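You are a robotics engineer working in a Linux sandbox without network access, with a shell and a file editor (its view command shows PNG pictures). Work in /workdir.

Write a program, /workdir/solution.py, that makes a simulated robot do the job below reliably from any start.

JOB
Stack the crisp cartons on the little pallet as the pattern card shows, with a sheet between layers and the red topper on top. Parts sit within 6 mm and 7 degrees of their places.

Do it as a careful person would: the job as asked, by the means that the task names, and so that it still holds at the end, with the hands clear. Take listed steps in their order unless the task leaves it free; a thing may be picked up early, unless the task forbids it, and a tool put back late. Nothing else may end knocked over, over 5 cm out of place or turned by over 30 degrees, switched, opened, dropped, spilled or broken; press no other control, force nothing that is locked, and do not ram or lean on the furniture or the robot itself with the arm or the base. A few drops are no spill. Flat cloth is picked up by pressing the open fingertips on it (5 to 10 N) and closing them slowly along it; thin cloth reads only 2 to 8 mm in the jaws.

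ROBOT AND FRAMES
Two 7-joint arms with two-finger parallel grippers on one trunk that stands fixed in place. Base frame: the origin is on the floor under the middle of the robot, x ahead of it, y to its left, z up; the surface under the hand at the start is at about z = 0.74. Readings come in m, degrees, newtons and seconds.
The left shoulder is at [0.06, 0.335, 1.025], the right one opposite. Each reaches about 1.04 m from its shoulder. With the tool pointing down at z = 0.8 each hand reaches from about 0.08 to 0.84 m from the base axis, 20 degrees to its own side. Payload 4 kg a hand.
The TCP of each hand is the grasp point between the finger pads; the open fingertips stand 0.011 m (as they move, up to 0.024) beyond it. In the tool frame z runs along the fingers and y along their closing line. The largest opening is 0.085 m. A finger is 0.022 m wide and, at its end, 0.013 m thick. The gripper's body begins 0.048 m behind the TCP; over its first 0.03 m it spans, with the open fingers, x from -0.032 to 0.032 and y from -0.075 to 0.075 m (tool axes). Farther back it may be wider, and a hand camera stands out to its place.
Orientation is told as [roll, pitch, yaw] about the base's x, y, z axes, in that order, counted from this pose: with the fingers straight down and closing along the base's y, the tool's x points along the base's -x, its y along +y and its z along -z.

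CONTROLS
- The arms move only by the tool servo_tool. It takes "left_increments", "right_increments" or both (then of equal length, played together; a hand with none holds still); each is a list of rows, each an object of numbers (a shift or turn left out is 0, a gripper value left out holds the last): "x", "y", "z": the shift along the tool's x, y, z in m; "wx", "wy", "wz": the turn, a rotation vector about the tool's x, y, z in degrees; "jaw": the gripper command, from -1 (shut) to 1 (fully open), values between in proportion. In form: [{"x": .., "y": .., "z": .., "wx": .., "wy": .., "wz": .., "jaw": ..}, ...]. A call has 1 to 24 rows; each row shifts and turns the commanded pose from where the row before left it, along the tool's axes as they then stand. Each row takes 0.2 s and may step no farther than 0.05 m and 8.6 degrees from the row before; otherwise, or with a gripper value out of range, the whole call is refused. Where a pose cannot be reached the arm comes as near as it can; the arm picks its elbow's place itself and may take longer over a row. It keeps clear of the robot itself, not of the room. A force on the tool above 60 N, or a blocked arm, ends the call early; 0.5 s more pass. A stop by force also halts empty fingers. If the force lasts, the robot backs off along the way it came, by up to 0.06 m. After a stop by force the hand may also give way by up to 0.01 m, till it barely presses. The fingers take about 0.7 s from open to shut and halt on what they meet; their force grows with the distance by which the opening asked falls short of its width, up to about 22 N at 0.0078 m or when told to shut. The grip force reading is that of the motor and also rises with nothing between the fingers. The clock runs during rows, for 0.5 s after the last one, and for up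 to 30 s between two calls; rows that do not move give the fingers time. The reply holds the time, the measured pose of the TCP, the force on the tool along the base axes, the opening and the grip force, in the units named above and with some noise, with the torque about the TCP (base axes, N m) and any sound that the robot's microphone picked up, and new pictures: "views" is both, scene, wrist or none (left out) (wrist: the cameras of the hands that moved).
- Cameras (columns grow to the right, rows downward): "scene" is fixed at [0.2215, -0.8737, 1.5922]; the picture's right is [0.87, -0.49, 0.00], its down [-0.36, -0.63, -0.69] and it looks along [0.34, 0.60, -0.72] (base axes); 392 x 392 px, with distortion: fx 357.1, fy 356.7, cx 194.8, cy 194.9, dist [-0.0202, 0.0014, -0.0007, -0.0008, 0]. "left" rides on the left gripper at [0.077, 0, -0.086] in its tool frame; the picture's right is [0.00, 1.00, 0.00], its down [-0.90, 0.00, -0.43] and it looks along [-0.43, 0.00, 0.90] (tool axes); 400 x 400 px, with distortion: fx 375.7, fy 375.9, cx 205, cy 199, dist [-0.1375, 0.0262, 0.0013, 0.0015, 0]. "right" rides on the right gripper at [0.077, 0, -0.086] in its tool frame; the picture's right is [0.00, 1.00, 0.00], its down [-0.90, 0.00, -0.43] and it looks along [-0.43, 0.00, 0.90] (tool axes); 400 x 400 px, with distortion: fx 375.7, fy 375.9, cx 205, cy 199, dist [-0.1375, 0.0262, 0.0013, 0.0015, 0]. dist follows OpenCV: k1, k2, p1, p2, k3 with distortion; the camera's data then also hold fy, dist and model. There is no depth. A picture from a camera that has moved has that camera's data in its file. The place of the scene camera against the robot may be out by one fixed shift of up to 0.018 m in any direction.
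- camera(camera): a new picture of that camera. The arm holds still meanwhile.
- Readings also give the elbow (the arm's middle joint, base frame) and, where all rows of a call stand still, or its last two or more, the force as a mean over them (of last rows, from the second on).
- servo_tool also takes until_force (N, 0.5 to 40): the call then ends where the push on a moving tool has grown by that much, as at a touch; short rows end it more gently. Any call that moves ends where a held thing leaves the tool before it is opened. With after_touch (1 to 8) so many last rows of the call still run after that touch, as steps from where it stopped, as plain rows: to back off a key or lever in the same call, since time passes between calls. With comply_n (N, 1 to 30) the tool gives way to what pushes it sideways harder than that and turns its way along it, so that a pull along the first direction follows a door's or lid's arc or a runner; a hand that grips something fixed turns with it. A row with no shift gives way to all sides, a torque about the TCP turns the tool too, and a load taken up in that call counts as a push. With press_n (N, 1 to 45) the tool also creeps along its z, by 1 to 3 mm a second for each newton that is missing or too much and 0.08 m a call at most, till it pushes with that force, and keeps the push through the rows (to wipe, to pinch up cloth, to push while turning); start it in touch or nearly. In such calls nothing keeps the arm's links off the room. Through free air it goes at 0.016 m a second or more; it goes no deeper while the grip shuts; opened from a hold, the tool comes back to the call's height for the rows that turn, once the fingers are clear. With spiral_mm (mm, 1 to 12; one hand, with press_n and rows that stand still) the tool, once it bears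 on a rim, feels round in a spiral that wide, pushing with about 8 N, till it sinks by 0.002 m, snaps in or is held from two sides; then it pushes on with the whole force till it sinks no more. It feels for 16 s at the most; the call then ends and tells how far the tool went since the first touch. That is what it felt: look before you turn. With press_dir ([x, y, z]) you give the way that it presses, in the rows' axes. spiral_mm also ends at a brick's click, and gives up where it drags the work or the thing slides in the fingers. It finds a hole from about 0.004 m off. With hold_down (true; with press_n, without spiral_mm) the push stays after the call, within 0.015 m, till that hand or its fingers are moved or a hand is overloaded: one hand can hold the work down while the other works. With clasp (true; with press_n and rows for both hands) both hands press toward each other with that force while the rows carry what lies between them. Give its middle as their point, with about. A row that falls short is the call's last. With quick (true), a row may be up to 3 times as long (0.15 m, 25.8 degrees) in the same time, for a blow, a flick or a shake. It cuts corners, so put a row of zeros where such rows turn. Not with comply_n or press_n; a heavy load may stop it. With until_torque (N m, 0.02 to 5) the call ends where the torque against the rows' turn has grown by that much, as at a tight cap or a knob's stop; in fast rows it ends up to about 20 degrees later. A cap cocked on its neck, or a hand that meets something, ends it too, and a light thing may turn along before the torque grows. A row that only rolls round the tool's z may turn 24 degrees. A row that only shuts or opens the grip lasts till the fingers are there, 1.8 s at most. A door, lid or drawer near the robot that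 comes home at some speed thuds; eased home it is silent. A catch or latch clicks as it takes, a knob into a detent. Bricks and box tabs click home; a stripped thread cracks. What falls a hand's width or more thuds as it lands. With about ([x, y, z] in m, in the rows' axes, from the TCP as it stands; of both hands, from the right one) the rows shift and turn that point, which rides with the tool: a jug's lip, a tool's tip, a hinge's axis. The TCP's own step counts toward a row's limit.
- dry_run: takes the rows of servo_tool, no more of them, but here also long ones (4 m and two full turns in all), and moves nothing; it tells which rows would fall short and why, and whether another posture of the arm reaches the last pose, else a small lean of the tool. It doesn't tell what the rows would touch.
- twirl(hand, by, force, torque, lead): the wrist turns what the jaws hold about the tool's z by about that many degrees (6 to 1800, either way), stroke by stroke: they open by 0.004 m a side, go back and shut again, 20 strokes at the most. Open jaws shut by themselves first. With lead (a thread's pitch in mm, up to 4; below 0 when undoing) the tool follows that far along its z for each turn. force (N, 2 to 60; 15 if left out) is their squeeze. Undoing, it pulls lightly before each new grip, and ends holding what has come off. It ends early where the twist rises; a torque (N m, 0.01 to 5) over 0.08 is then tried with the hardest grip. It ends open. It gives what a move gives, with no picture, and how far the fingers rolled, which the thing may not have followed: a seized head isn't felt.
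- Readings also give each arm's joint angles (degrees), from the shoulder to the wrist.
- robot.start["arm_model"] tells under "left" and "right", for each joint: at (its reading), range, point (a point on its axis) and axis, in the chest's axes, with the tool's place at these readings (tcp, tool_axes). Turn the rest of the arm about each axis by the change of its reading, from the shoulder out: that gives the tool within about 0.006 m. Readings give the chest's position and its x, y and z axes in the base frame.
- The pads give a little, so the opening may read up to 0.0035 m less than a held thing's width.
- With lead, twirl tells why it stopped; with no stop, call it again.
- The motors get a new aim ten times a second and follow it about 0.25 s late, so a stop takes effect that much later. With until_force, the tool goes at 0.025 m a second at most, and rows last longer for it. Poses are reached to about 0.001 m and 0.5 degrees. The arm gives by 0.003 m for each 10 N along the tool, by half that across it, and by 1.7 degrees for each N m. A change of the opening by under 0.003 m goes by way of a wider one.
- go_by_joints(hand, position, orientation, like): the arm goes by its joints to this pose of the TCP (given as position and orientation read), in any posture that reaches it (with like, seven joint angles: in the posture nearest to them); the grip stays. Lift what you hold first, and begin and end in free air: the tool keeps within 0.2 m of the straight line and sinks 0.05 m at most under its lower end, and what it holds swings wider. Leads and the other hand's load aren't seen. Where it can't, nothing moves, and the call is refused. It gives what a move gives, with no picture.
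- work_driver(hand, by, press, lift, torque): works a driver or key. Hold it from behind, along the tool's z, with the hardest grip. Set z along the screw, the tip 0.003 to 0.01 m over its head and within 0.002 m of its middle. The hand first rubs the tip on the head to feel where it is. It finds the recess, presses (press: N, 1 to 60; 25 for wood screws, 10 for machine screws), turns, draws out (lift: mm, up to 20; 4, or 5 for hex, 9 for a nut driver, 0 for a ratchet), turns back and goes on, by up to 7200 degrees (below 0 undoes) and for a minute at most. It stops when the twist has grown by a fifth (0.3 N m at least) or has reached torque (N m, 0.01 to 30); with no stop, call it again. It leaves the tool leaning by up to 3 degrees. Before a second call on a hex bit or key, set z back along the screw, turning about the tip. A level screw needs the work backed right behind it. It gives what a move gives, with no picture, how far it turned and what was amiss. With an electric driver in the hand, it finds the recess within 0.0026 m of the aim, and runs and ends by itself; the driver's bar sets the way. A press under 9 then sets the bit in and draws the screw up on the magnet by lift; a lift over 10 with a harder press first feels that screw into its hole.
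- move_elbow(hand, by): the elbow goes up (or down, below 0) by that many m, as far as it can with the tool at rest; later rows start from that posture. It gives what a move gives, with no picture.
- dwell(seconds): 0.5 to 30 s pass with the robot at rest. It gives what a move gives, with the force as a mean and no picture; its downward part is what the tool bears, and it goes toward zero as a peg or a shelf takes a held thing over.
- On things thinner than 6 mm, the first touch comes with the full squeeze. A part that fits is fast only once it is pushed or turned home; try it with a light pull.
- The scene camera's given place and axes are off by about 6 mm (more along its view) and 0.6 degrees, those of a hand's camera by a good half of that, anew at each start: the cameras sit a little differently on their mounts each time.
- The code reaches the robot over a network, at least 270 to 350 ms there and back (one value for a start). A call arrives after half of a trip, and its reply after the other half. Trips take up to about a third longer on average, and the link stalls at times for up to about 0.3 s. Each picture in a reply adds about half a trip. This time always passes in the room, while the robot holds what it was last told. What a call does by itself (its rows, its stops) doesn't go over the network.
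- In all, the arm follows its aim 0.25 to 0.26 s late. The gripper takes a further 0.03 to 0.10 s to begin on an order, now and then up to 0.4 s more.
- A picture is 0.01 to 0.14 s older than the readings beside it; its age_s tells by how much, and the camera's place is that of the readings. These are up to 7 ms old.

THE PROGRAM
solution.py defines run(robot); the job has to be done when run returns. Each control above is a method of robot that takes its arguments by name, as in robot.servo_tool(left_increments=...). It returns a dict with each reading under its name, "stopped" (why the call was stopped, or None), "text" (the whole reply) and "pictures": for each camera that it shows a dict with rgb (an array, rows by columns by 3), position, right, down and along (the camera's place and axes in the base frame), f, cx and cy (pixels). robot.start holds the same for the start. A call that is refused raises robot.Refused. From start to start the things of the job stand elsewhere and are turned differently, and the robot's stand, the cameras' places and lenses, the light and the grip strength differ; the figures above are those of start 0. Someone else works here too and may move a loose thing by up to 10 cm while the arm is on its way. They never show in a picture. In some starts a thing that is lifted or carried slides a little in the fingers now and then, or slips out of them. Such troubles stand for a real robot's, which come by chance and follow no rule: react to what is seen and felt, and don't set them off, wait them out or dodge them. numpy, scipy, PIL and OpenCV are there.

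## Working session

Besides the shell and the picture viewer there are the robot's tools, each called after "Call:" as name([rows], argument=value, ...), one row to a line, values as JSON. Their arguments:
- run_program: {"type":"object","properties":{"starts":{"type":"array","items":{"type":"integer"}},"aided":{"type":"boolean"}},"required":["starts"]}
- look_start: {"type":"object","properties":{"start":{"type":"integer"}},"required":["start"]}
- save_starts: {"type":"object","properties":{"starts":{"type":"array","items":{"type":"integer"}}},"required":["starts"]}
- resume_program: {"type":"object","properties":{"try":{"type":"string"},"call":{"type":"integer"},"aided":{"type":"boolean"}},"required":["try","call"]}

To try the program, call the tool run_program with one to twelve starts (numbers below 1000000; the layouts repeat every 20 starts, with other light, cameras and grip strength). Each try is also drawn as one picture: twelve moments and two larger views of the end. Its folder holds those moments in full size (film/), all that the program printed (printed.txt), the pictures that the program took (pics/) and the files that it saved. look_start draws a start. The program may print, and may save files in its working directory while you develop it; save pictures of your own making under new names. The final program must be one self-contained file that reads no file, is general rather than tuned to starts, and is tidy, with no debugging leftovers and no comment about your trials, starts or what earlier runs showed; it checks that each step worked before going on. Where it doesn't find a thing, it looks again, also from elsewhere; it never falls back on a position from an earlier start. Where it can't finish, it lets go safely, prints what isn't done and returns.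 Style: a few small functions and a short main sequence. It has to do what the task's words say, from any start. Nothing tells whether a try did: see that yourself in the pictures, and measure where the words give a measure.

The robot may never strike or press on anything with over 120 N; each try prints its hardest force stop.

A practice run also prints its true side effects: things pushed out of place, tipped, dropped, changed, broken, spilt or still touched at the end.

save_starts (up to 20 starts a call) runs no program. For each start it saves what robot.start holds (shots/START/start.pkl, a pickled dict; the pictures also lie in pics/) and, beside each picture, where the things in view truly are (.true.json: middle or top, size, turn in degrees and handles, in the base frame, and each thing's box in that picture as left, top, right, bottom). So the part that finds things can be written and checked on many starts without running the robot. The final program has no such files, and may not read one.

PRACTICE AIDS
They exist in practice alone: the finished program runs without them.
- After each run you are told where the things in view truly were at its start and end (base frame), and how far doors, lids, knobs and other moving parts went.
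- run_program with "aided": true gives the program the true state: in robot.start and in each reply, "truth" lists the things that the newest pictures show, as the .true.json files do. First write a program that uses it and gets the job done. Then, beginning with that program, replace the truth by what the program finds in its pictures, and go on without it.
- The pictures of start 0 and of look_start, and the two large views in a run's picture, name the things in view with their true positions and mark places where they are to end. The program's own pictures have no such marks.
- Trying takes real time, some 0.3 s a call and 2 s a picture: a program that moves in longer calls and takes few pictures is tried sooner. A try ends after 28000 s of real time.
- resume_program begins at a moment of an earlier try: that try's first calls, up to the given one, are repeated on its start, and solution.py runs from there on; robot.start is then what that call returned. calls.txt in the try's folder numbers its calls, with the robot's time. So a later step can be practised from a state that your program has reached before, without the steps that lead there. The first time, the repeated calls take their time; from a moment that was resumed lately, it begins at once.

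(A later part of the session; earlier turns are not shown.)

Call:
run_program(starts=[3231,805,807,3084,3312,3333,3354,3375,3396,3417,3438,3459], aided=true)

```text
start 3231: the program ran to its end; ended at 1172 s after 538 calls; force stops 0; side effects: none; picture: runs/035_start3231/film.png
truly, at the start (base frame, m): orange crisp carton middle [0.386, 0.014, 0.773], turned -108.0 degrees; orange crisp carton middle [0.472, -0.353, 0.773], turned -106.0 degrees; orange crisp carton middle [0.558, 0.177, 0.773], turned -84.0 degrees; orange crisp carton middle [0.644, 0.023, 0.773], turned -101.0 degrees; tier sheet middle [0.615, -0.18, 0.825], turned -90.0 degrees; green crisp carton middle [0.384, 0.16, 0.773], turned -86.0 degrees; green crisp carton middle [0.563, 0.037, 0.773], turned -96.0 degrees; green crisp carton middle [0.4, -0.543, 0.773], turned -94.0 degrees; green crisp carton middle [0.674, 0.157, 0.773], turned -88.0 degrees; tier sheet middle [0.675, -0.14, 0.825], turned -90.0 degrees; blue crisp carton middle [0.476, 0.018, 0.773], turned -98.0 degrees; blue crisp carton middle [0.379, -0.334, 0.773], turned -93.0 degrees; blue crisp carton middle [0.477, 0.189, 0.773], turned -79.0 degrees; blue crisp carton middle [0.477, -0.536, 0.773], turned -91.0 degrees; display topper middle [0.627, -0.396, 0.775], turned -85.0 degrees; display pallet middle [0.47, -0.16, 0.756], turned -90.0 degrees
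truly, at the end (base frame, m): orange crisp carton middle [0.414, -0.187, 0.805], turned 90.0 degrees; orange crisp carton middle [0.442, -0.105, 0.805], turned 0.0 degrees; green crisp carton middle [0.442, -0.214, 0.874], turned 180.0 degrees; green crisp carton middle [0.415, -0.133, 0.874], turned -90.0 degrees; tier sheet middle [0.467, -0.162, 0.908], turned -180.0 degrees; blue crisp carton middle [0.524, -0.133, 0.943], turned -90.0 degrees; blue crisp carton middle [0.498, -0.214, 0.943], turned 1.0 degrees; blue crisp carton middle [0.442, -0.104, 0.943], turned 0.0 degrees; display topper middle [0.469, -0.159, 0.993], turned 90.0 degrees
[101 273s] Looking again: the orange part isn't where it was
[537 1167s] The stack is complete.
[538 1172s] end, real 1594

start 805: the program ran to its end; ended at 992 s after 457 calls; force stops 0; side effects: none; picture: runs/035_start805/film.png
truly, at the start (base frame, m): orange crisp carton middle [0.286, 0.044, 0.773], turned -90.0 degrees; orange crisp carton middle [0.376, -0.365, 0.773], turned -99.0 degrees; orange crisp carton middle [0.458, 0.167, 0.773], turned -89.0 degrees; orange crisp carton middle [0.548, 0.021, 0.773], turned -74.0 degrees; tier sheet middle [0.515, -0.18, 0.825], turned -90.0 degrees; green crisp carton middle [0.266, 0.167, 0.773], turned -92.0 degrees; green crisp carton middle [0.455, 0.036, 0.773], turned -92.0 degrees; green crisp carton middle [0.298, -0.51, 0.773], turned -84.0 degrees; green crisp carton middle [0.576, 0.158, 0.773], turned -122.0 degrees; tier sheet middle [0.575, -0.14, 0.825], turned -90.0 degrees; blue crisp carton middle [0.365, 0.034, 0.773], turned -87.0 degrees; blue crisp carton middle [0.285, -0.379, 0.773], turned -77.0 degrees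; blue crisp carton middle [0.365, 0.184, 0.773], turned -83.0 degrees; blue crisp carton middle [0.386, -0.489, 0.773], turned -94.0 degrees; display topper middle [0.57, -0.395, 0.775], turned -82.0 degrees; pattern card middle [0.754, 0.188, 0.873], turned -84.0 degrees
truly, at the end (base frame, m): orange crisp carton middle [0.343, -0.105, 0.805], turned -180.0 degrees; orange crisp carton middle [0.316, -0.187, 0.805], turned -90.0 degrees; tier sheet middle [0.371, -0.161, 0.839], turned 180.0 degrees; green crisp carton middle [0.398, -0.105, 0.874], turned -180.0 degrees; green crisp carton middle [0.344, -0.214, 0.874], turned -180.0 degrees; green crisp carton middle [0.425, -0.187, 0.874], turned 90.0 degrees; green crisp carton middle [0.315, -0.133, 0.874], turned 90.0 degrees; blue crisp carton middle [0.316, -0.187, 0.943], turned -90.0 degrees; blue crisp carton middle [0.398, -0.215, 0.943], turned 180.0 degrees; blue crisp carton middle [0.343, -0.105, 0.943], turned 0.0 degrees; display topper middle [0.37, -0.16, 0.993], turned 90.0 degrees; blue taster pack middle [0.37, 0.88, 0.756], turned 1.0 degrees
[456 986s] The stack is complete.
[457 991s] end, real 1368

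start 807: the program ran to its end; ended at 1024 s after 481 calls; force stops 0; side effects: none; picture: runs/035_start807/film.png
truly, at the start (base frame, m): orange crisp carton middle [0.327, -0.024, 0.773], turned -95.0 degrees; orange crisp carton middle [0.416, -0.395, 0.773], turned -96.0 degrees; orange crisp carton middle [0.513, 0.126, 0.773], turned -79.0 degrees; orange crisp carton middle [0.622, -0.008, 0.773], turned -85.0 degrees; tier sheet middle [0.565, -0.23, 0.825], turned -90.0 degrees; green crisp carton middle [0.327, 0.106, 0.773], turned -137.0 degrees; green crisp carton middle [0.523, -0.011, 0.773], turned 112.0 degrees; green crisp carton middle [0.349, -0.551, 0.773], turned -95.0 degrees; green crisp carton middle [0.622, 0.158, 0.773], turned -67.0 degrees; tier sheet middle [0.625, -0.19, 0.825], turned -90.0 degrees; blue crisp carton middle [0.424, -0.023, 0.773], turned -96.0 degrees; blue crisp carton middle [0.33, -0.4, 0.773], turned -80.0 degrees; blue crisp carton middle [0.427, 0.136, 0.773], turned -93.0 degrees; blue crisp carton middle [0.432, -0.522, 0.773], turned -84.0 degrees; display topper middle [0.578, -0.489, 0.775], turned -82.0 degrees; display pallet middle [0.42, -0.21, 0.756], turned -90.0 degrees
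truly, at the end (base frame, m): orange crisp carton middle [0.366, -0.237, 0.805], turned 90.0 degrees; orange crisp carton middle [0.392, -0.154, 0.805], turned 0.0 degrees; tier sheet middle [0.419, -0.211, 0.839], turned -180.0 degrees; green crisp carton middle [0.449, -0.155, 0.874], turned -180.0 degrees; green crisp carton middle [0.475, -0.237, 0.874], turned 91.0 degrees; green crisp carton middle [0.393, -0.265, 0.874], turned 0.0 degrees; green crisp carton middle [0.365, -0.183, 0.874], turned -90.0 degrees; blue crisp carton middle [0.475, -0.182, 0.943], turned -90.0 degrees; blue crisp carton middle [0.365, -0.237, 0.943], turned 90.0 degrees; blue crisp carton middle [0.392, -0.154, 0.943], turned 180.0 degrees; display topper middle [0.42, -0.209, 0.993], turned 90.0 degrees
[480 1019s] The stack is complete.
[481 1024s] end, real 1390

start 3084: the program ran to its end; ended at 1049 s after 495 calls; force stops 0; side effects: none; picture: runs/035_start3084/film.png
truly, at the start (base frame, m): orange crisp carton middle [0.299, 0.028, 0.773], turned -89.0 degrees; orange crisp carton middle [0.378, -0.357, 0.773], turned -78.0 degrees; orange crisp carton middle [0.454, 0.161, 0.773], turned -73.0 degrees; orange crisp carton middle [0.564, 0.025, 0.773], turned -82.0 degrees; tier sheet middle [0.515, -0.18, 0.825], turned -90.0 degrees; green crisp carton middle [0.279, 0.202, 0.773], turned -88.0 degrees; green crisp carton middle [0.48, 0.017, 0.773], turned -92.0 degrees; green crisp carton middle [0.286, -0.504, 0.773], turned -102.0 degrees; green crisp carton middle [0.567, 0.205, 0.773], turned -73.0 degrees; tier sheet middle [0.575, -0.14, 0.825], turned -90.0 degrees; blue crisp carton middle [0.385, 0.014, 0.773], turned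 -85.0 degrees; blue crisp carton middle [0.282, -0.352, 0.773], turned -72.0 degrees; blue crisp carton middle [0.366, 0.206, 0.773], turned -81.0 degrees; blue crisp carton middle [0.378, -0.485, 0.773], turned -88.0 degrees; display topper middle [0.529, -0.465, 0.775], turned -95.0 degrees; display pallet middle [0.37, -0.16, 0.756], turned -90.0 degrees
truly, at the end (base frame, m): orange crisp carton middle [0.343, -0.105, 0.805], turned -180.0 degrees; orange crisp carton middle [0.316, -0.188, 0.805], turned 90.0 degrees; orange crisp carton middle [0.425, -0.132, 0.805], turned -90.0 degrees; orange crisp carton middle [0.398, -0.214, 0.805], turned -180.0 degrees; tier sheet middle [0.372, -0.162, 0.839], turned 180.0 degrees; green crisp carton middle [0.343, -0.214, 0.874], turned 180.0 degrees; green crisp carton middle [0.426, -0.187, 0.874], turned -90.0 degrees; green crisp carton middle [0.315, -0.131, 0.874], turned -90.0 degrees; tier sheet middle [0.37, -0.161, 0.908], turned -180.0 degrees; blue crisp carton middle [0.342, -0.105, 0.943], turned -180.0 degrees; blue crisp carton middle [0.316, -0.187, 0.943], turned -90.0 degrees; blue crisp carton middle [0.398, -0.215, 0.943], turned 0.0 degrees; display topper middle [0.369, -0.159, 0.993], turned 90.0 degrees; leaflet middle [0.76, -0.455, 0.873], turned -89.0 degrees
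[494 1044s] The stack is complete.
[495 1049s] end, real 1454

start 3312: the program ran to its end; ended at 1169 s after 539 calls; force stops 0; side effects: none; picture: runs/035_start3312/film.png
truly, at the start (base frame, m): orange crisp carton middle [0.282, 0.028, 0.773], turned -72.0 degrees; orange crisp carton middle [0.378, -0.361, 0.773], turned -83.0 degrees; orange crisp carton middle [0.44, 0.19, 0.773], turned -91.0 degrees; orange crisp carton middle [0.577, 0.043, 0.773], turned 20.0 degrees; tier sheet middle [0.515, -0.18, 0.825], turned -90.0 degrees; green crisp carton middle [0.27, 0.171, 0.773], turned -85.0 degrees; green crisp carton middle [0.462, 0.005, 0.773], turned -72.0 degrees; green crisp carton middle [0.29, -0.506, 0.773], turned -75.0 degrees; green crisp carton middle [0.567, 0.148, 0.773], turned 7.0 degrees; tier sheet middle [0.575, -0.14, 0.825], turned -90.0 degrees; blue crisp carton middle [0.371, 0.035, 0.773], turned -83.0 degrees; blue crisp carton middle [0.274, -0.361, 0.773], turned -100.0 degrees; blue crisp carton middle [0.36, 0.202, 0.773], turned -101.0 degrees; blue crisp carton middle [0.378, -0.495, 0.773], turned -93.0 degrees; display topper middle [0.543, -0.412, 0.775], turned -122.0 degrees; pattern card middle [0.767, 0.204, 0.873], turned -88.0 degrees
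truly, at the end (base frame, m): orange crisp carton middle [0.341, -0.106, 0.805], turned 180.0 degrees; orange crisp carton middle [0.397, -0.215, 0.805], turned 0.0 degrees; orange crisp carton middle [0.315, -0.187, 0.805], turned -90.0 degrees; orange crisp carton middle [0.425, -0.132, 0.805], turned -90.0 degrees; tier sheet middle [0.37, -0.162, 0.839], turned 180.0 degrees; green crisp carton middle [0.343, -0.213, 0.874], turned -180.0 degrees; green crisp carton middle [0.315, -0.132, 0.874], turned -90.0 degrees; green crisp carton middle [0.425, -0.187, 0.874], turned 90.0 degrees; green crisp carton middle [0.398, -0.105, 0.874], turned 0.0 degrees; tier sheet middle [0.37, -0.159, 0.908], turned 180.0 degrees; blue crisp carton middle [0.315, -0.188, 0.943], turned -90.0 degrees; blue crisp carton middle [0.424, -0.132, 0.943], turned -90.0 degrees; blue crisp carton middle [0.343, -0.105, 0.943], turned 180.0 degrees; blue crisp carton middle [0.398, -0.215, 0.943], turned -180.0 degrees; display topper middle [0.37, -0.16, 0.993], turned -90.0 degrees; blue taster pack middle [0.37, 0.88, 0.756], turned 1.0 degrees
[445 960s] Looking again: the blue part isn't where it was
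[538 1164s] The stack is complete.
[539 1169s] end, real 1598

start 3333: the program ran to its end; ended at 1133 s after 516 calls; force stops 0; side effects: none; picture: runs/035_start3333/film.png
truly, at the start (base frame, m): orange crisp carton middle [0.381, 0.098, 0.773], turned -97.0 degrees; orange crisp carton middle [0.471, -0.282, 0.773], turned -89.0 degrees; orange crisp carton middle [0.563, 0.217, 0.773], turned -94.0 degrees; orange crisp carton middle [0.629, 0.077, 0.773], turned -93.0 degrees; tier sheet middle [0.615, -0.13, 0.825], turned -90.0 degrees; green crisp carton middle [0.373, 0.256, 0.773], turned -84.0 degrees; green crisp carton middle [0.552, 0.07, 0.773], turned -89.0 degrees; green crisp carton middle [0.387, -0.392, 0.773], turned -93.0 degrees; green crisp carton middle [0.655, 0.209, 0.773], turned -93.0 degrees; tier sheet middle [0.675, -0.09, 0.825], turned -90.0 degrees; blue crisp carton middle [0.472, 0.098, 0.773], turned -82.0 degrees; blue crisp carton middle [0.374, -0.295, 0.773], turned -176.0 degrees; blue crisp carton middle [0.471, 0.253, 0.773], turned -88.0 degrees; blue crisp carton middle [0.483, -0.434, 0.773], turned -90.0 degrees; display topper middle [0.618, -0.343, 0.775], turned -88.0 degrees; display pallet middle [0.47, -0.11, 0.756], turned -90.0 degrees
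truly, at the end (base frame, m): orange crisp carton middle [0.442, -0.055, 0.805], turned -180.0 degrees; orange crisp carton middle [0.524, -0.083, 0.805], turned -90.0 degrees; orange crisp carton middle [0.415, -0.137, 0.805], turned -90.0 degrees; tier sheet middle [0.47, -0.11, 0.839], turned 180.0 degrees; green crisp carton middle [0.442, -0.164, 0.874], turned 180.0 degrees; green crisp carton middle [0.497, -0.055, 0.874], turned 0.0 degrees; green crisp carton middle [0.415, -0.083, 0.874], turned -90.0 degrees; tier sheet middle [0.471, -0.11, 0.908], turned -180.0 degrees; blue crisp carton middle [0.496, -0.164, 0.943], turned -180.0 degrees; blue crisp carton middle [0.415, -0.137, 0.943], turned -90.0 degrees; blue crisp carton middle [0.442, -0.055, 0.943], turned 0.0 degrees; blue crisp carton middle [0.525, -0.083, 0.943], turned 90.0 degrees; display topper middle [0.47, -0.111, 0.993], turned 90.0 degrees
[130 332s] Looking again: the orange part isn't where it was
[515 1128s] The stack is complete.
[516 1133s] end, real 1535

start 3354: the program ran to its end; ended at 2819 s after 863 calls; force stops 0; side effects: none; picture: runs/035_start3354/film.png
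truly, at the start (base frame, m): orange crisp carton middle [0.32, -0.01, 0.773], turned -97.0 degrees; orange crisp carton middle [0.419, -0.412, 0.773], turned 83.0 degrees; orange crisp carton middle [0.506, 0.123, 0.773], turned -82.0 degrees; orange crisp carton middle [0.617, -0.006, 0.773], turned -71.0 degrees; tier sheet middle [0.565, -0.23, 0.825], turned -90.0 degrees; green crisp carton middle [0.344, 0.139, 0.773], turned -89.0 degrees; green crisp carton middle [0.532, -0.048, 0.773], turned -94.0 degrees; green crisp carton middle [0.328, -0.589, 0.773], turned -45.0 degrees; green crisp carton middle [0.634, 0.14, 0.773], turned -100.0 degrees; tier sheet middle [0.625, -0.19, 0.825], turned -90.0 degrees; blue crisp carton middle [0.432, -0.019, 0.773], turned -89.0 degrees; blue crisp carton middle [0.323, -0.383, 0.773], turned -84.0 degrees; blue crisp carton middle [0.431, 0.166, 0.773], turned -91.0 degrees; blue crisp carton middle [0.423, -0.54, 0.773], turned -90.0 degrees; display topper middle [0.565, -0.482, 0.775], turned -90.0 degrees; display pallet middle [0.42, -0.21, 0.756], turned -90.0 degrees
truly, at the end (base frame, m): orange crisp carton middle [0.392, -0.154, 0.805], turned -180.0 degrees; orange crisp carton middle [0.365, -0.236, 0.805], turned -90.0 degrees; orange crisp carton middle [0.449, -0.264, 0.805], turned -180.0 degrees; tier sheet middle [0.421, -0.21, 0.839], turned 180.0 degrees; green crisp carton middle [0.442, -0.155, 0.874], turned -180.0 degrees; green crisp carton middle [0.39, -0.264, 0.874], turned -180.0 degrees; green crisp carton middle [0.467, -0.235, 0.874], turned 91.0 degrees; green crisp carton middle [0.365, -0.181, 0.874], turned -90.0 degrees; tier sheet middle [0.555, -0.188, 0.798],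 turned -90.0 degrees; blue crisp carton middle [0.432, -0.019, 0.773], turned -89.0 degrees; blue crisp carton middle [0.323, -0.383, 0.773], turned -84.0 degrees; blue crisp carton middle [0.431, 0.166, 0.773], turned -91.0 degrees; blue crisp carton middle [0.423, -0.54, 0.773], turned -90.0 degrees; display topper middle [0.565, -0.482, 0.775], turned -90.0 degrees; blue taster pack middle [0.42, 0.83, 0.756], turned 1.0 degrees
[301 691s]   !! right stopped in row 7 (right hand): the held thing left the tool; the commanded pose is now the measured one None [0.5558, -0.2421, 1
[301 691s] Looking again: the sheet part left the fingers
[343 833s] Looking again: the hand doesn't reach its way
[435 1142s] Looking again: a sheet part wasn't found
[520 1472s] Looking again: a sheet part wasn't found
[605 1798s] Looking again: a sheet part wasn't found
[690 2124s] Looking again: a sheet part wasn't found
[775 2450s] Looking again: a sheet part wasn't found
[860 2778s] Looking again: a sheet part wasn't found
[860 2778s] Not done: development cap
[863 2819s] end, real 3493

start 3375: the program ran to its end; ended at 1073 s after 498 calls; force stops 0; side effects: none; picture: runs/035_start3375/film.png
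truly, at the start (base frame, m): orange crisp carton middle [0.286, 0.046, 0.773], turned -101.0 degrees; orange crisp carton middle [0.353, -0.338, 0.773], turned -91.0 degrees; orange crisp carton middle [0.454, 0.16, 0.773], turned -98.0 degrees; orange crisp carton middle [0.545, 0.027, 0.773], turned -116.0 degrees; tier sheet middle [0.515, -0.18, 0.825], turned -90.0 degrees; green crisp carton middle [0.271, 0.191, 0.773], turned -96.0 degrees; green crisp carton middle [0.454, 0.017, 0.773], turned -92.0 degrees; green crisp carton middle [0.272, -0.483, 0.773], turned -55.0 degrees; green crisp carton middle [0.562, 0.184, 0.773], turned -93.0 degrees; tier sheet middle [0.575, -0.14, 0.825], turned -90.0 degrees; blue crisp carton middle [0.38, 0.016, 0.773], turned -92.0 degrees; blue crisp carton middle [0.271, -0.334, 0.773], turned 83.0 degrees; blue crisp carton middle [0.373, 0.166, 0.773], turned -96.0 degrees; blue crisp carton middle [0.373, -0.47, 0.773], turned -97.0 degrees; display topper middle [0.52, -0.42, 0.775], turned -88.0 degrees; display pallet middle [0.37, -0.16, 0.756], turned -90.0 degrees
truly, at the end (base frame, m): orange crisp carton middle [0.342, -0.106, 0.805], turned -180.0 degrees; orange crisp carton middle [0.397, -0.215, 0.805], turned -180.0 degrees; orange crisp carton middle [0.316, -0.187, 0.805], turned -90.0 degrees; tier sheet middle [0.37, -0.163, 0.839], turned -180.0 degrees; green crisp carton middle [0.342, -0.214, 0.874], turned 180.0 degrees; green crisp carton middle [0.425, -0.187, 0.874], turned 90.0 degrees; green crisp carton middle [0.316, -0.133, 0.874], turned -90.0 degrees; tier sheet middle [0.37, -0.16, 0.908], turned 180.0 degrees; blue crisp carton middle [0.315, -0.188, 0.943], turned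 -90.0 degrees; blue crisp carton middle [0.424, -0.133, 0.943], turned 90.0 degrees; blue crisp carton middle [0.398, -0.215, 0.943], turned 180.0 degrees; blue crisp carton middle [0.342, -0.105, 0.943], turned 0.0 degrees; display topper middle [0.37, -0.159, 0.993], turned 90.0 degrees; leaflet middle [0.752, -0.473, 0.873], turned -83.0 degrees
[497 1068s] The stack is complete.
[498 1073s] end, real 1504

start 3396: the program ran to its end; ended at 1289 s after 558 calls; force stops 0; side effects: none; picture: runs/035_start3396/film.png
truly, at the start (base frame, m): orange crisp carton middle [0.377, 0.033, 0.773], turned -90.0 degrees; orange crisp carton middle [0.475, -0.351, 0.773], turned -83.0 degrees; orange crisp carton middle [0.554, 0.185, 0.773], turned -92.0 degrees; orange crisp carton middle [0.662, 0.047, 0.773], turned -153.0 degrees; tier sheet middle [0.615, -0.18, 0.825], turned -90.0 degrees; green crisp carton middle [0.394, 0.216, 0.773], turned 85.0 degrees; green crisp carton middle [0.554, 0.059, 0.773], turned -84.0 degrees; green crisp carton middle [0.386, -0.537, 0.773], turned -65.0 degrees; green crisp carton middle [0.671, 0.194, 0.773], turned -73.0 degrees; tier sheet middle [0.675, -0.14, 0.825], turned -90.0 degrees; blue crisp carton middle [0.444, 0.032, 0.773], turned -91.0 degrees; blue crisp carton middle [0.389, -0.385, 0.773], turned -86.0 degrees; blue crisp carton middle [0.475, 0.209, 0.773], turned -99.0 degrees; blue crisp carton middle [0.482, -0.518, 0.773], turned -86.0 degrees; display topper middle [0.628, -0.445, 0.775], turned -88.0 degrees; display pallet middle [0.47, -0.16, 0.756], turned -90.0 degrees
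truly, at the end (base frame, m): orange crisp carton middle [0.494, -0.214, 0.805], turned 180.0 degrees; orange crisp carton middle [0.416, -0.187, 0.805], turned -90.0 degrees; orange crisp carton middle [0.441, -0.104, 0.805], turned 180.0 degrees; tier sheet middle [0.47, -0.161, 0.839], turned 180.0 degrees; green crisp carton middle [0.524, -0.187, 0.874], turned -90.0 degrees; green crisp carton middle [0.442, -0.214, 0.874], turned 0.0 degrees; green crisp carton middle [0.415, -0.132, 0.874], turned -90.0 degrees; tier sheet middle [0.471, -0.16, 0.908], turned -180.0 degrees; blue crisp carton middle [0.524, -0.132, 0.943], turned -90.0 degrees; blue crisp carton middle [0.414, -0.186, 0.943], turned 90.0 degrees; blue crisp carton middle [0.442, -0.105, 0.943], turned 0.0 degrees; blue crisp carton middle [0.498, -0.213, 0.943], turned 0.0 degrees; display topper middle [0.47, -0.158, 0.993], turned 90.0 degrees
[125 317s] Looking again: the orange part isn't where it was
[198 501s]   !! right stopped in row 9 (right hand): the held thing left the tool; the commanded pose is now the measured one thud [0.5494, -0.214, 1.
[198 501s] Looking again: the sheet part left the fingers
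[557 1284s] The stack is complete.
[558 1289s] end, real 1749

start 3417: the program ran to its end; ended at 1075 s after 512 calls; force stops 0; side effects: none; picture: runs/035_start3417/film.png
truly, at the start (base frame, m): orange crisp carton middle [0.268, 0.032, 0.773], turned -96.0 degrees; orange crisp carton middle [0.381, -0.342, 0.773], turned -101.0 degrees; orange crisp carton middle [0.452, 0.191, 0.773], turned -97.0 degrees; orange crisp carton middle [0.551, 0.017, 0.773], turned 134.0 degrees; tier sheet middle [0.515, -0.18, 0.825], turned -90.0 degrees; green crisp carton middle [0.292, 0.16, 0.773], turned -77.0 degrees; green crisp carton middle [0.45, 0.02, 0.773], turned -86.0 degrees; green crisp carton middle [0.291, -0.5, 0.773], turned -96.0 degrees; green crisp carton middle [0.55, 0.144, 0.773], turned -86.0 degrees; tier sheet middle [0.575, -0.14, 0.825], turned -90.0 degrees; blue crisp carton middle [0.345, 0.03, 0.773], turned -93.0 degrees; blue crisp carton middle [0.301, -0.36, 0.773], turned -89.0 degrees; blue crisp carton middle [0.378, 0.172, 0.773], turned -90.0 degrees; blue crisp carton middle [0.376, -0.5, 0.773], turned -83.0 degrees; display topper middle [0.536, -0.397, 0.775], turned -93.0 degrees; display pallet middle [0.37, -0.16, 0.756], turned -90.0 degrees
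truly, at the end (base frame, m): tier sheet middle [0.372, -0.161, 0.839], turned 180.0 degrees; green crisp carton middle [0.397, -0.106, 0.874], turned -180.0 degrees; green crisp carton middle [0.425, -0.187, 0.874], turned -90.0 degrees; green crisp carton middle [0.342, -0.215, 0.874], turned 0.0 degrees; green crisp carton middle [0.314, -0.132, 0.874], turned -90.0 degrees; blue crisp carton middle [0.424, -0.132, 0.943], turned -90.0 degrees; blue crisp carton middle [0.343, -0.106, 0.943], turned 180.0 degrees; blue crisp carton middle [0.314, -0.188, 0.943], turned 90.0 degrees; display topper middle [0.37, -0.161, 0.993], turned 90.0 degrees; blue taster pack middle [0.37, 0.88, 0.756], turned 1.0 degrees
[511 1070s] The stack is complete.
[512 1075s] end, real 1502

start 3438: the program ran to its end; ended at 1178 s after 551 calls; force stops 0; side effects: none; picture: runs/035_start3438/film.png
truly, at the start (base frame, m): orange crisp carton middle [0.397, 0.039, 0.773], turned -92.0 degrees; orange crisp carton middle [0.485, -0.346, 0.773], turned -94.0 degrees; orange crisp carton middle [0.556, 0.196, 0.773], turned -93.0 degrees; orange crisp carton middle [0.667, 0.032, 0.773], turned -88.0 degrees; tier sheet middle [0.615, -0.18, 0.825], turned -90.0 degrees; green crisp carton middle [0.375, 0.213, 0.773], turned -96.0 degrees; green crisp carton middle [0.57, 0.017, 0.773], turned -109.0 degrees; green crisp carton middle [0.403, -0.539, 0.773], turned -95.0 degrees; green crisp carton middle [0.629, 0.155, 0.773], turned -94.0 degrees; tier sheet middle [0.675, -0.14, 0.825], turned -90.0 degrees; blue crisp carton middle [0.475, 0.018, 0.773], turned -96.0 degrees; blue crisp carton middle [0.396, -0.326, 0.773], turned -70.0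 degrees; blue crisp carton middle [0.459, 0.196, 0.773], turned -102.0 degrees; blue crisp carton middle [0.486, -0.477, 0.773], turned -90.0 degrees; display topper middle [0.62, -0.407, 0.775], turned -87.0 degrees; display pallet middle [0.47, -0.16, 0.756], turned -90.0 degrees
truly, at the end (base frame, m): orange crisp carton middle [0.525, -0.132, 0.805], turned -90.0 degrees; orange crisp carton middle [0.499, -0.213, 0.805], turned 0.0 degrees; orange crisp carton middle [0.415, -0.187, 0.805], turned -90.0 degrees; orange crisp carton middle [0.443, -0.105, 0.805], turned -180.0 degrees; tier sheet middle [0.471, -0.16, 0.839], turned -180.0 degrees; green crisp carton middle [0.498, -0.105, 0.874], turned 180.0 degrees; green crisp carton middle [0.526, -0.187, 0.874], turned -90.0 degrees; green crisp carton middle [0.443, -0.214, 0.874], turned 0.0 degrees; green crisp carton middle [0.415, -0.132, 0.874], turned -90.0 degrees; tier sheet middle [0.469, -0.16, 0.908], turned -180.0 degrees; blue crisp carton middle [0.526, -0.132, 0.943], turned -90.0 degrees; blue crisp carton middle [0.415, -0.187, 0.943], turned 90.0 degrees; blue crisp carton middle [0.443, -0.104, 0.943], turned 0.0 degrees; blue crisp carton middle [0.499, -0.214, 0.943], turned 180.0 degrees; display topper middle [0.47, -0.161, 0.993], turned 90.0 degrees; blue taster pack middle [0.47, 0.88, 0.756], turned 1.0 degrees
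[456 965s] Looking again: the fingers landed on something at the blue part
[550 1173s] The stack is complete.
[551 1178s] end, real 1618

start 3459: the program ran to its end; ended at 1131 s after 532 calls; force stops 0; side effects: none; picture: runs/035_start3459/film.png
truly, at the start (base frame, m): orange crisp carton middle [0.334, -0.068, 0.773], turned -59.0 degrees; orange crisp carton middle [0.416, -0.459, 0.773], turned -88.0 degrees; orange crisp carton middle [0.506, 0.067, 0.773], turned -111.0 degrees; orange crisp carton middle [0.611, -0.066, 0.773], turned -95.0 degrees; tier sheet middle [0.565, -0.28, 0.825], turned -90.0 degrees; green crisp carton middle [0.332, 0.075, 0.773], turned -92.0 degrees; green crisp carton middle [0.511, -0.068, 0.773], turned -102.0 degrees; green crisp carton middle [0.35, -0.609, 0.773], turned -96.0 degrees; green crisp carton middle [0.618, 0.071, 0.773], turned -92.0 degrees; tier sheet middle [0.625, -0.24, 0.825], turned -90.0 degrees; blue crisp carton middle [0.423, -0.07, 0.773], turned -89.0 degrees; blue crisp carton middle [0.317, -0.446, 0.773], turned -91.0 degrees; blue crisp carton middle [0.416, 0.12, 0.773], turned -91.0 degrees; blue crisp carton middle [0.432, -0.607, 0.773], turned -82.0 degrees; display topper middle [0.606, -0.544, 0.775], turned -92.0 degrees; display pallet middle [0.42, -0.26, 0.756], turned -90.0 degrees
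truly, at the end (base frame, m): orange crisp carton middle [0.365, -0.288, 0.805], turned -90.0 degrees; orange crisp carton middle [0.447, -0.315, 0.805], turned 180.0 degrees; tier sheet middle [0.42, -0.261, 0.839], turned -180.0 degrees; green crisp carton middle [0.448, -0.205, 0.874], turned -180.0 degrees; green crisp carton middle [0.475, -0.288, 0.874], turned -90.0 degrees; green crisp carton middle [0.391, -0.315, 0.874], turned 0.0 degrees; green crisp carton middle [0.365, -0.232, 0.874], turned -90.0 degrees; tier sheet middle [0.418, -0.261, 0.908], turned -180.0 degrees; blue crisp carton middle [0.475, -0.232, 0.943], turned -90.0 degrees; blue crisp carton middle [0.447, -0.315, 0.943], turned 180.0 degrees; blue crisp carton middle [0.366, -0.288, 0.943], turned 90.0 degrees; display topper middle [0.419, -0.26, 0.993], turned 90.0 degrees; blue taster pack middle [0.42, 0.78, 0.756], turned 1.0 degrees
[199 457s] Looking again: the green part isn't where it was
[531 1126s] The stack is complete.
[532 1131s] end, real 1521
```

```bash
cd /workdir; export OMP_NUM_THREADS=1; ls runs/035_start3354 | head; cat lg.sh; ./lg.sh 035 3354 285 440
```

```text
calls.txt
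film
film.png
full.txt
log.pkl
pics
printed.txt
solution.py
# lg.sh RUN START FROM TO : log lines between call numbers
awk -v a=$3 -v b=$4 '{n=substr($1,2)+0; if(n>=a&&n<=b)print}' runs/$1_start$2/full.txt | sed -E 's/ s[0-9,-]+,825\/[0-9T-]+//g; s/ +/ /g' | grep -v "planned in [0-9] s" | cut -c1-${5:-190}
[288 664s] locate green resting 0.99 moved [0.2 0.8 0. ] [0. 0. 0.1] err [0.1 1.2 0. 0. 0. ]
[288 664s] locate green resting 0.97 moved [ 0.7 -0.1 0. ] [0. 0. 0.1] err [ 0.4 0.6 0. -0.1 0. ]
[288 664s] locate green resting 0.95 moved [-0.8 -0.3 0. ] [0. 0. 0.1] err [-0. 0.5 0. 0.2 0. ]
[288 664s] locate green resting 0.96 moved [0.4 0.3 0. ] [0. 0. 0.] err [0.1 0.9 0. 0.5 0. ]
[288 664s] LEVEL done green [array([0.1, 1.2, 0. , 0. , 0. ]), array([ 0.4, 0.6, 0. , -0.1, 0. ]), array([-0. , 0.5, 0. , 0.2, 0. ]), array([0.1, 0.9, 0. , 0.5, 0. ])] real 955
[288 664s] pick sheet right cost 7.4 [ 625.2 -188.8 825. ] -> [ 420.2 -223.6 947.9] lay_sheet grip 0.0 0 [ 0. 0. -90.] [ -65. 0. -179.9] 0.028
[291 675s] locate sheet resting 1.00 moved [-0.9 -0. -0.1] [ 0. -0. -0.] err [ 0.1 0.3 0. 0. 90. ]
[300 688s] sits sheet True err [-0.2 0.3 0. 0.3 90. ]
[300 688s] held 0.0029 31.6
[301 691s] !! right stopped in row 7 (right hand): the held thing left the tool; the commanded pose is now the measured one None [0.5558, -0.2421, 1.079] 0.0002
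[301 691s] Looking again: the sheet part left the fingers
[331 774s] update: missing {} b431,166,773/89 b431,-18,773/90 b423,-539,773/90 b323,-382,773/95 t564,-481,740/90 s558,-184,800/89T42 
[331 774s] planned in 18 s
[331 774s] pick sheet right cost 16.7 [ 558.3 -184.6 800.8] -> [ 420.2 -223.6 947.9] lay_sheet grip 2.5 20 [ 48.4 -38. -147.4] [-67.1 10.3 157.2] 0.053000000000000005
[335 817s] locate sheet resting 1.00 moved [-0.9 0.4 -0.4] [0. 0. 0.] err [ -0.2 -0.5 -0.2 0. 137. ]
[340 826s] sits sheet True err [ -7.9 1.5 -11. -9. 135. ]
[340 826s] held 0.0138 33.4
[343 833s] Looking again: the hand doesn't reach its way
[379 930s] update: missing {'sheet': 1} b431,166,773/89 b431,-18,773/90 b423,-539,773/90 b323,-382,773/95 t564,-481,740/90 
[407 1035s] update: missing {'sheet': 1} b431,166,773/89 b431,-18,773/90 b423,-538,773/90 b323,-382,773/95 t564,-481,740/90 
[435 1142s] update: missing {'sheet': 1} b431,166,773/89 b431,-18,773/90 b423,-538,773/90 b323,-382,773/95 t564,-481,740/90 
[435 1142s] Looking again: a sheet part wasn't found
```

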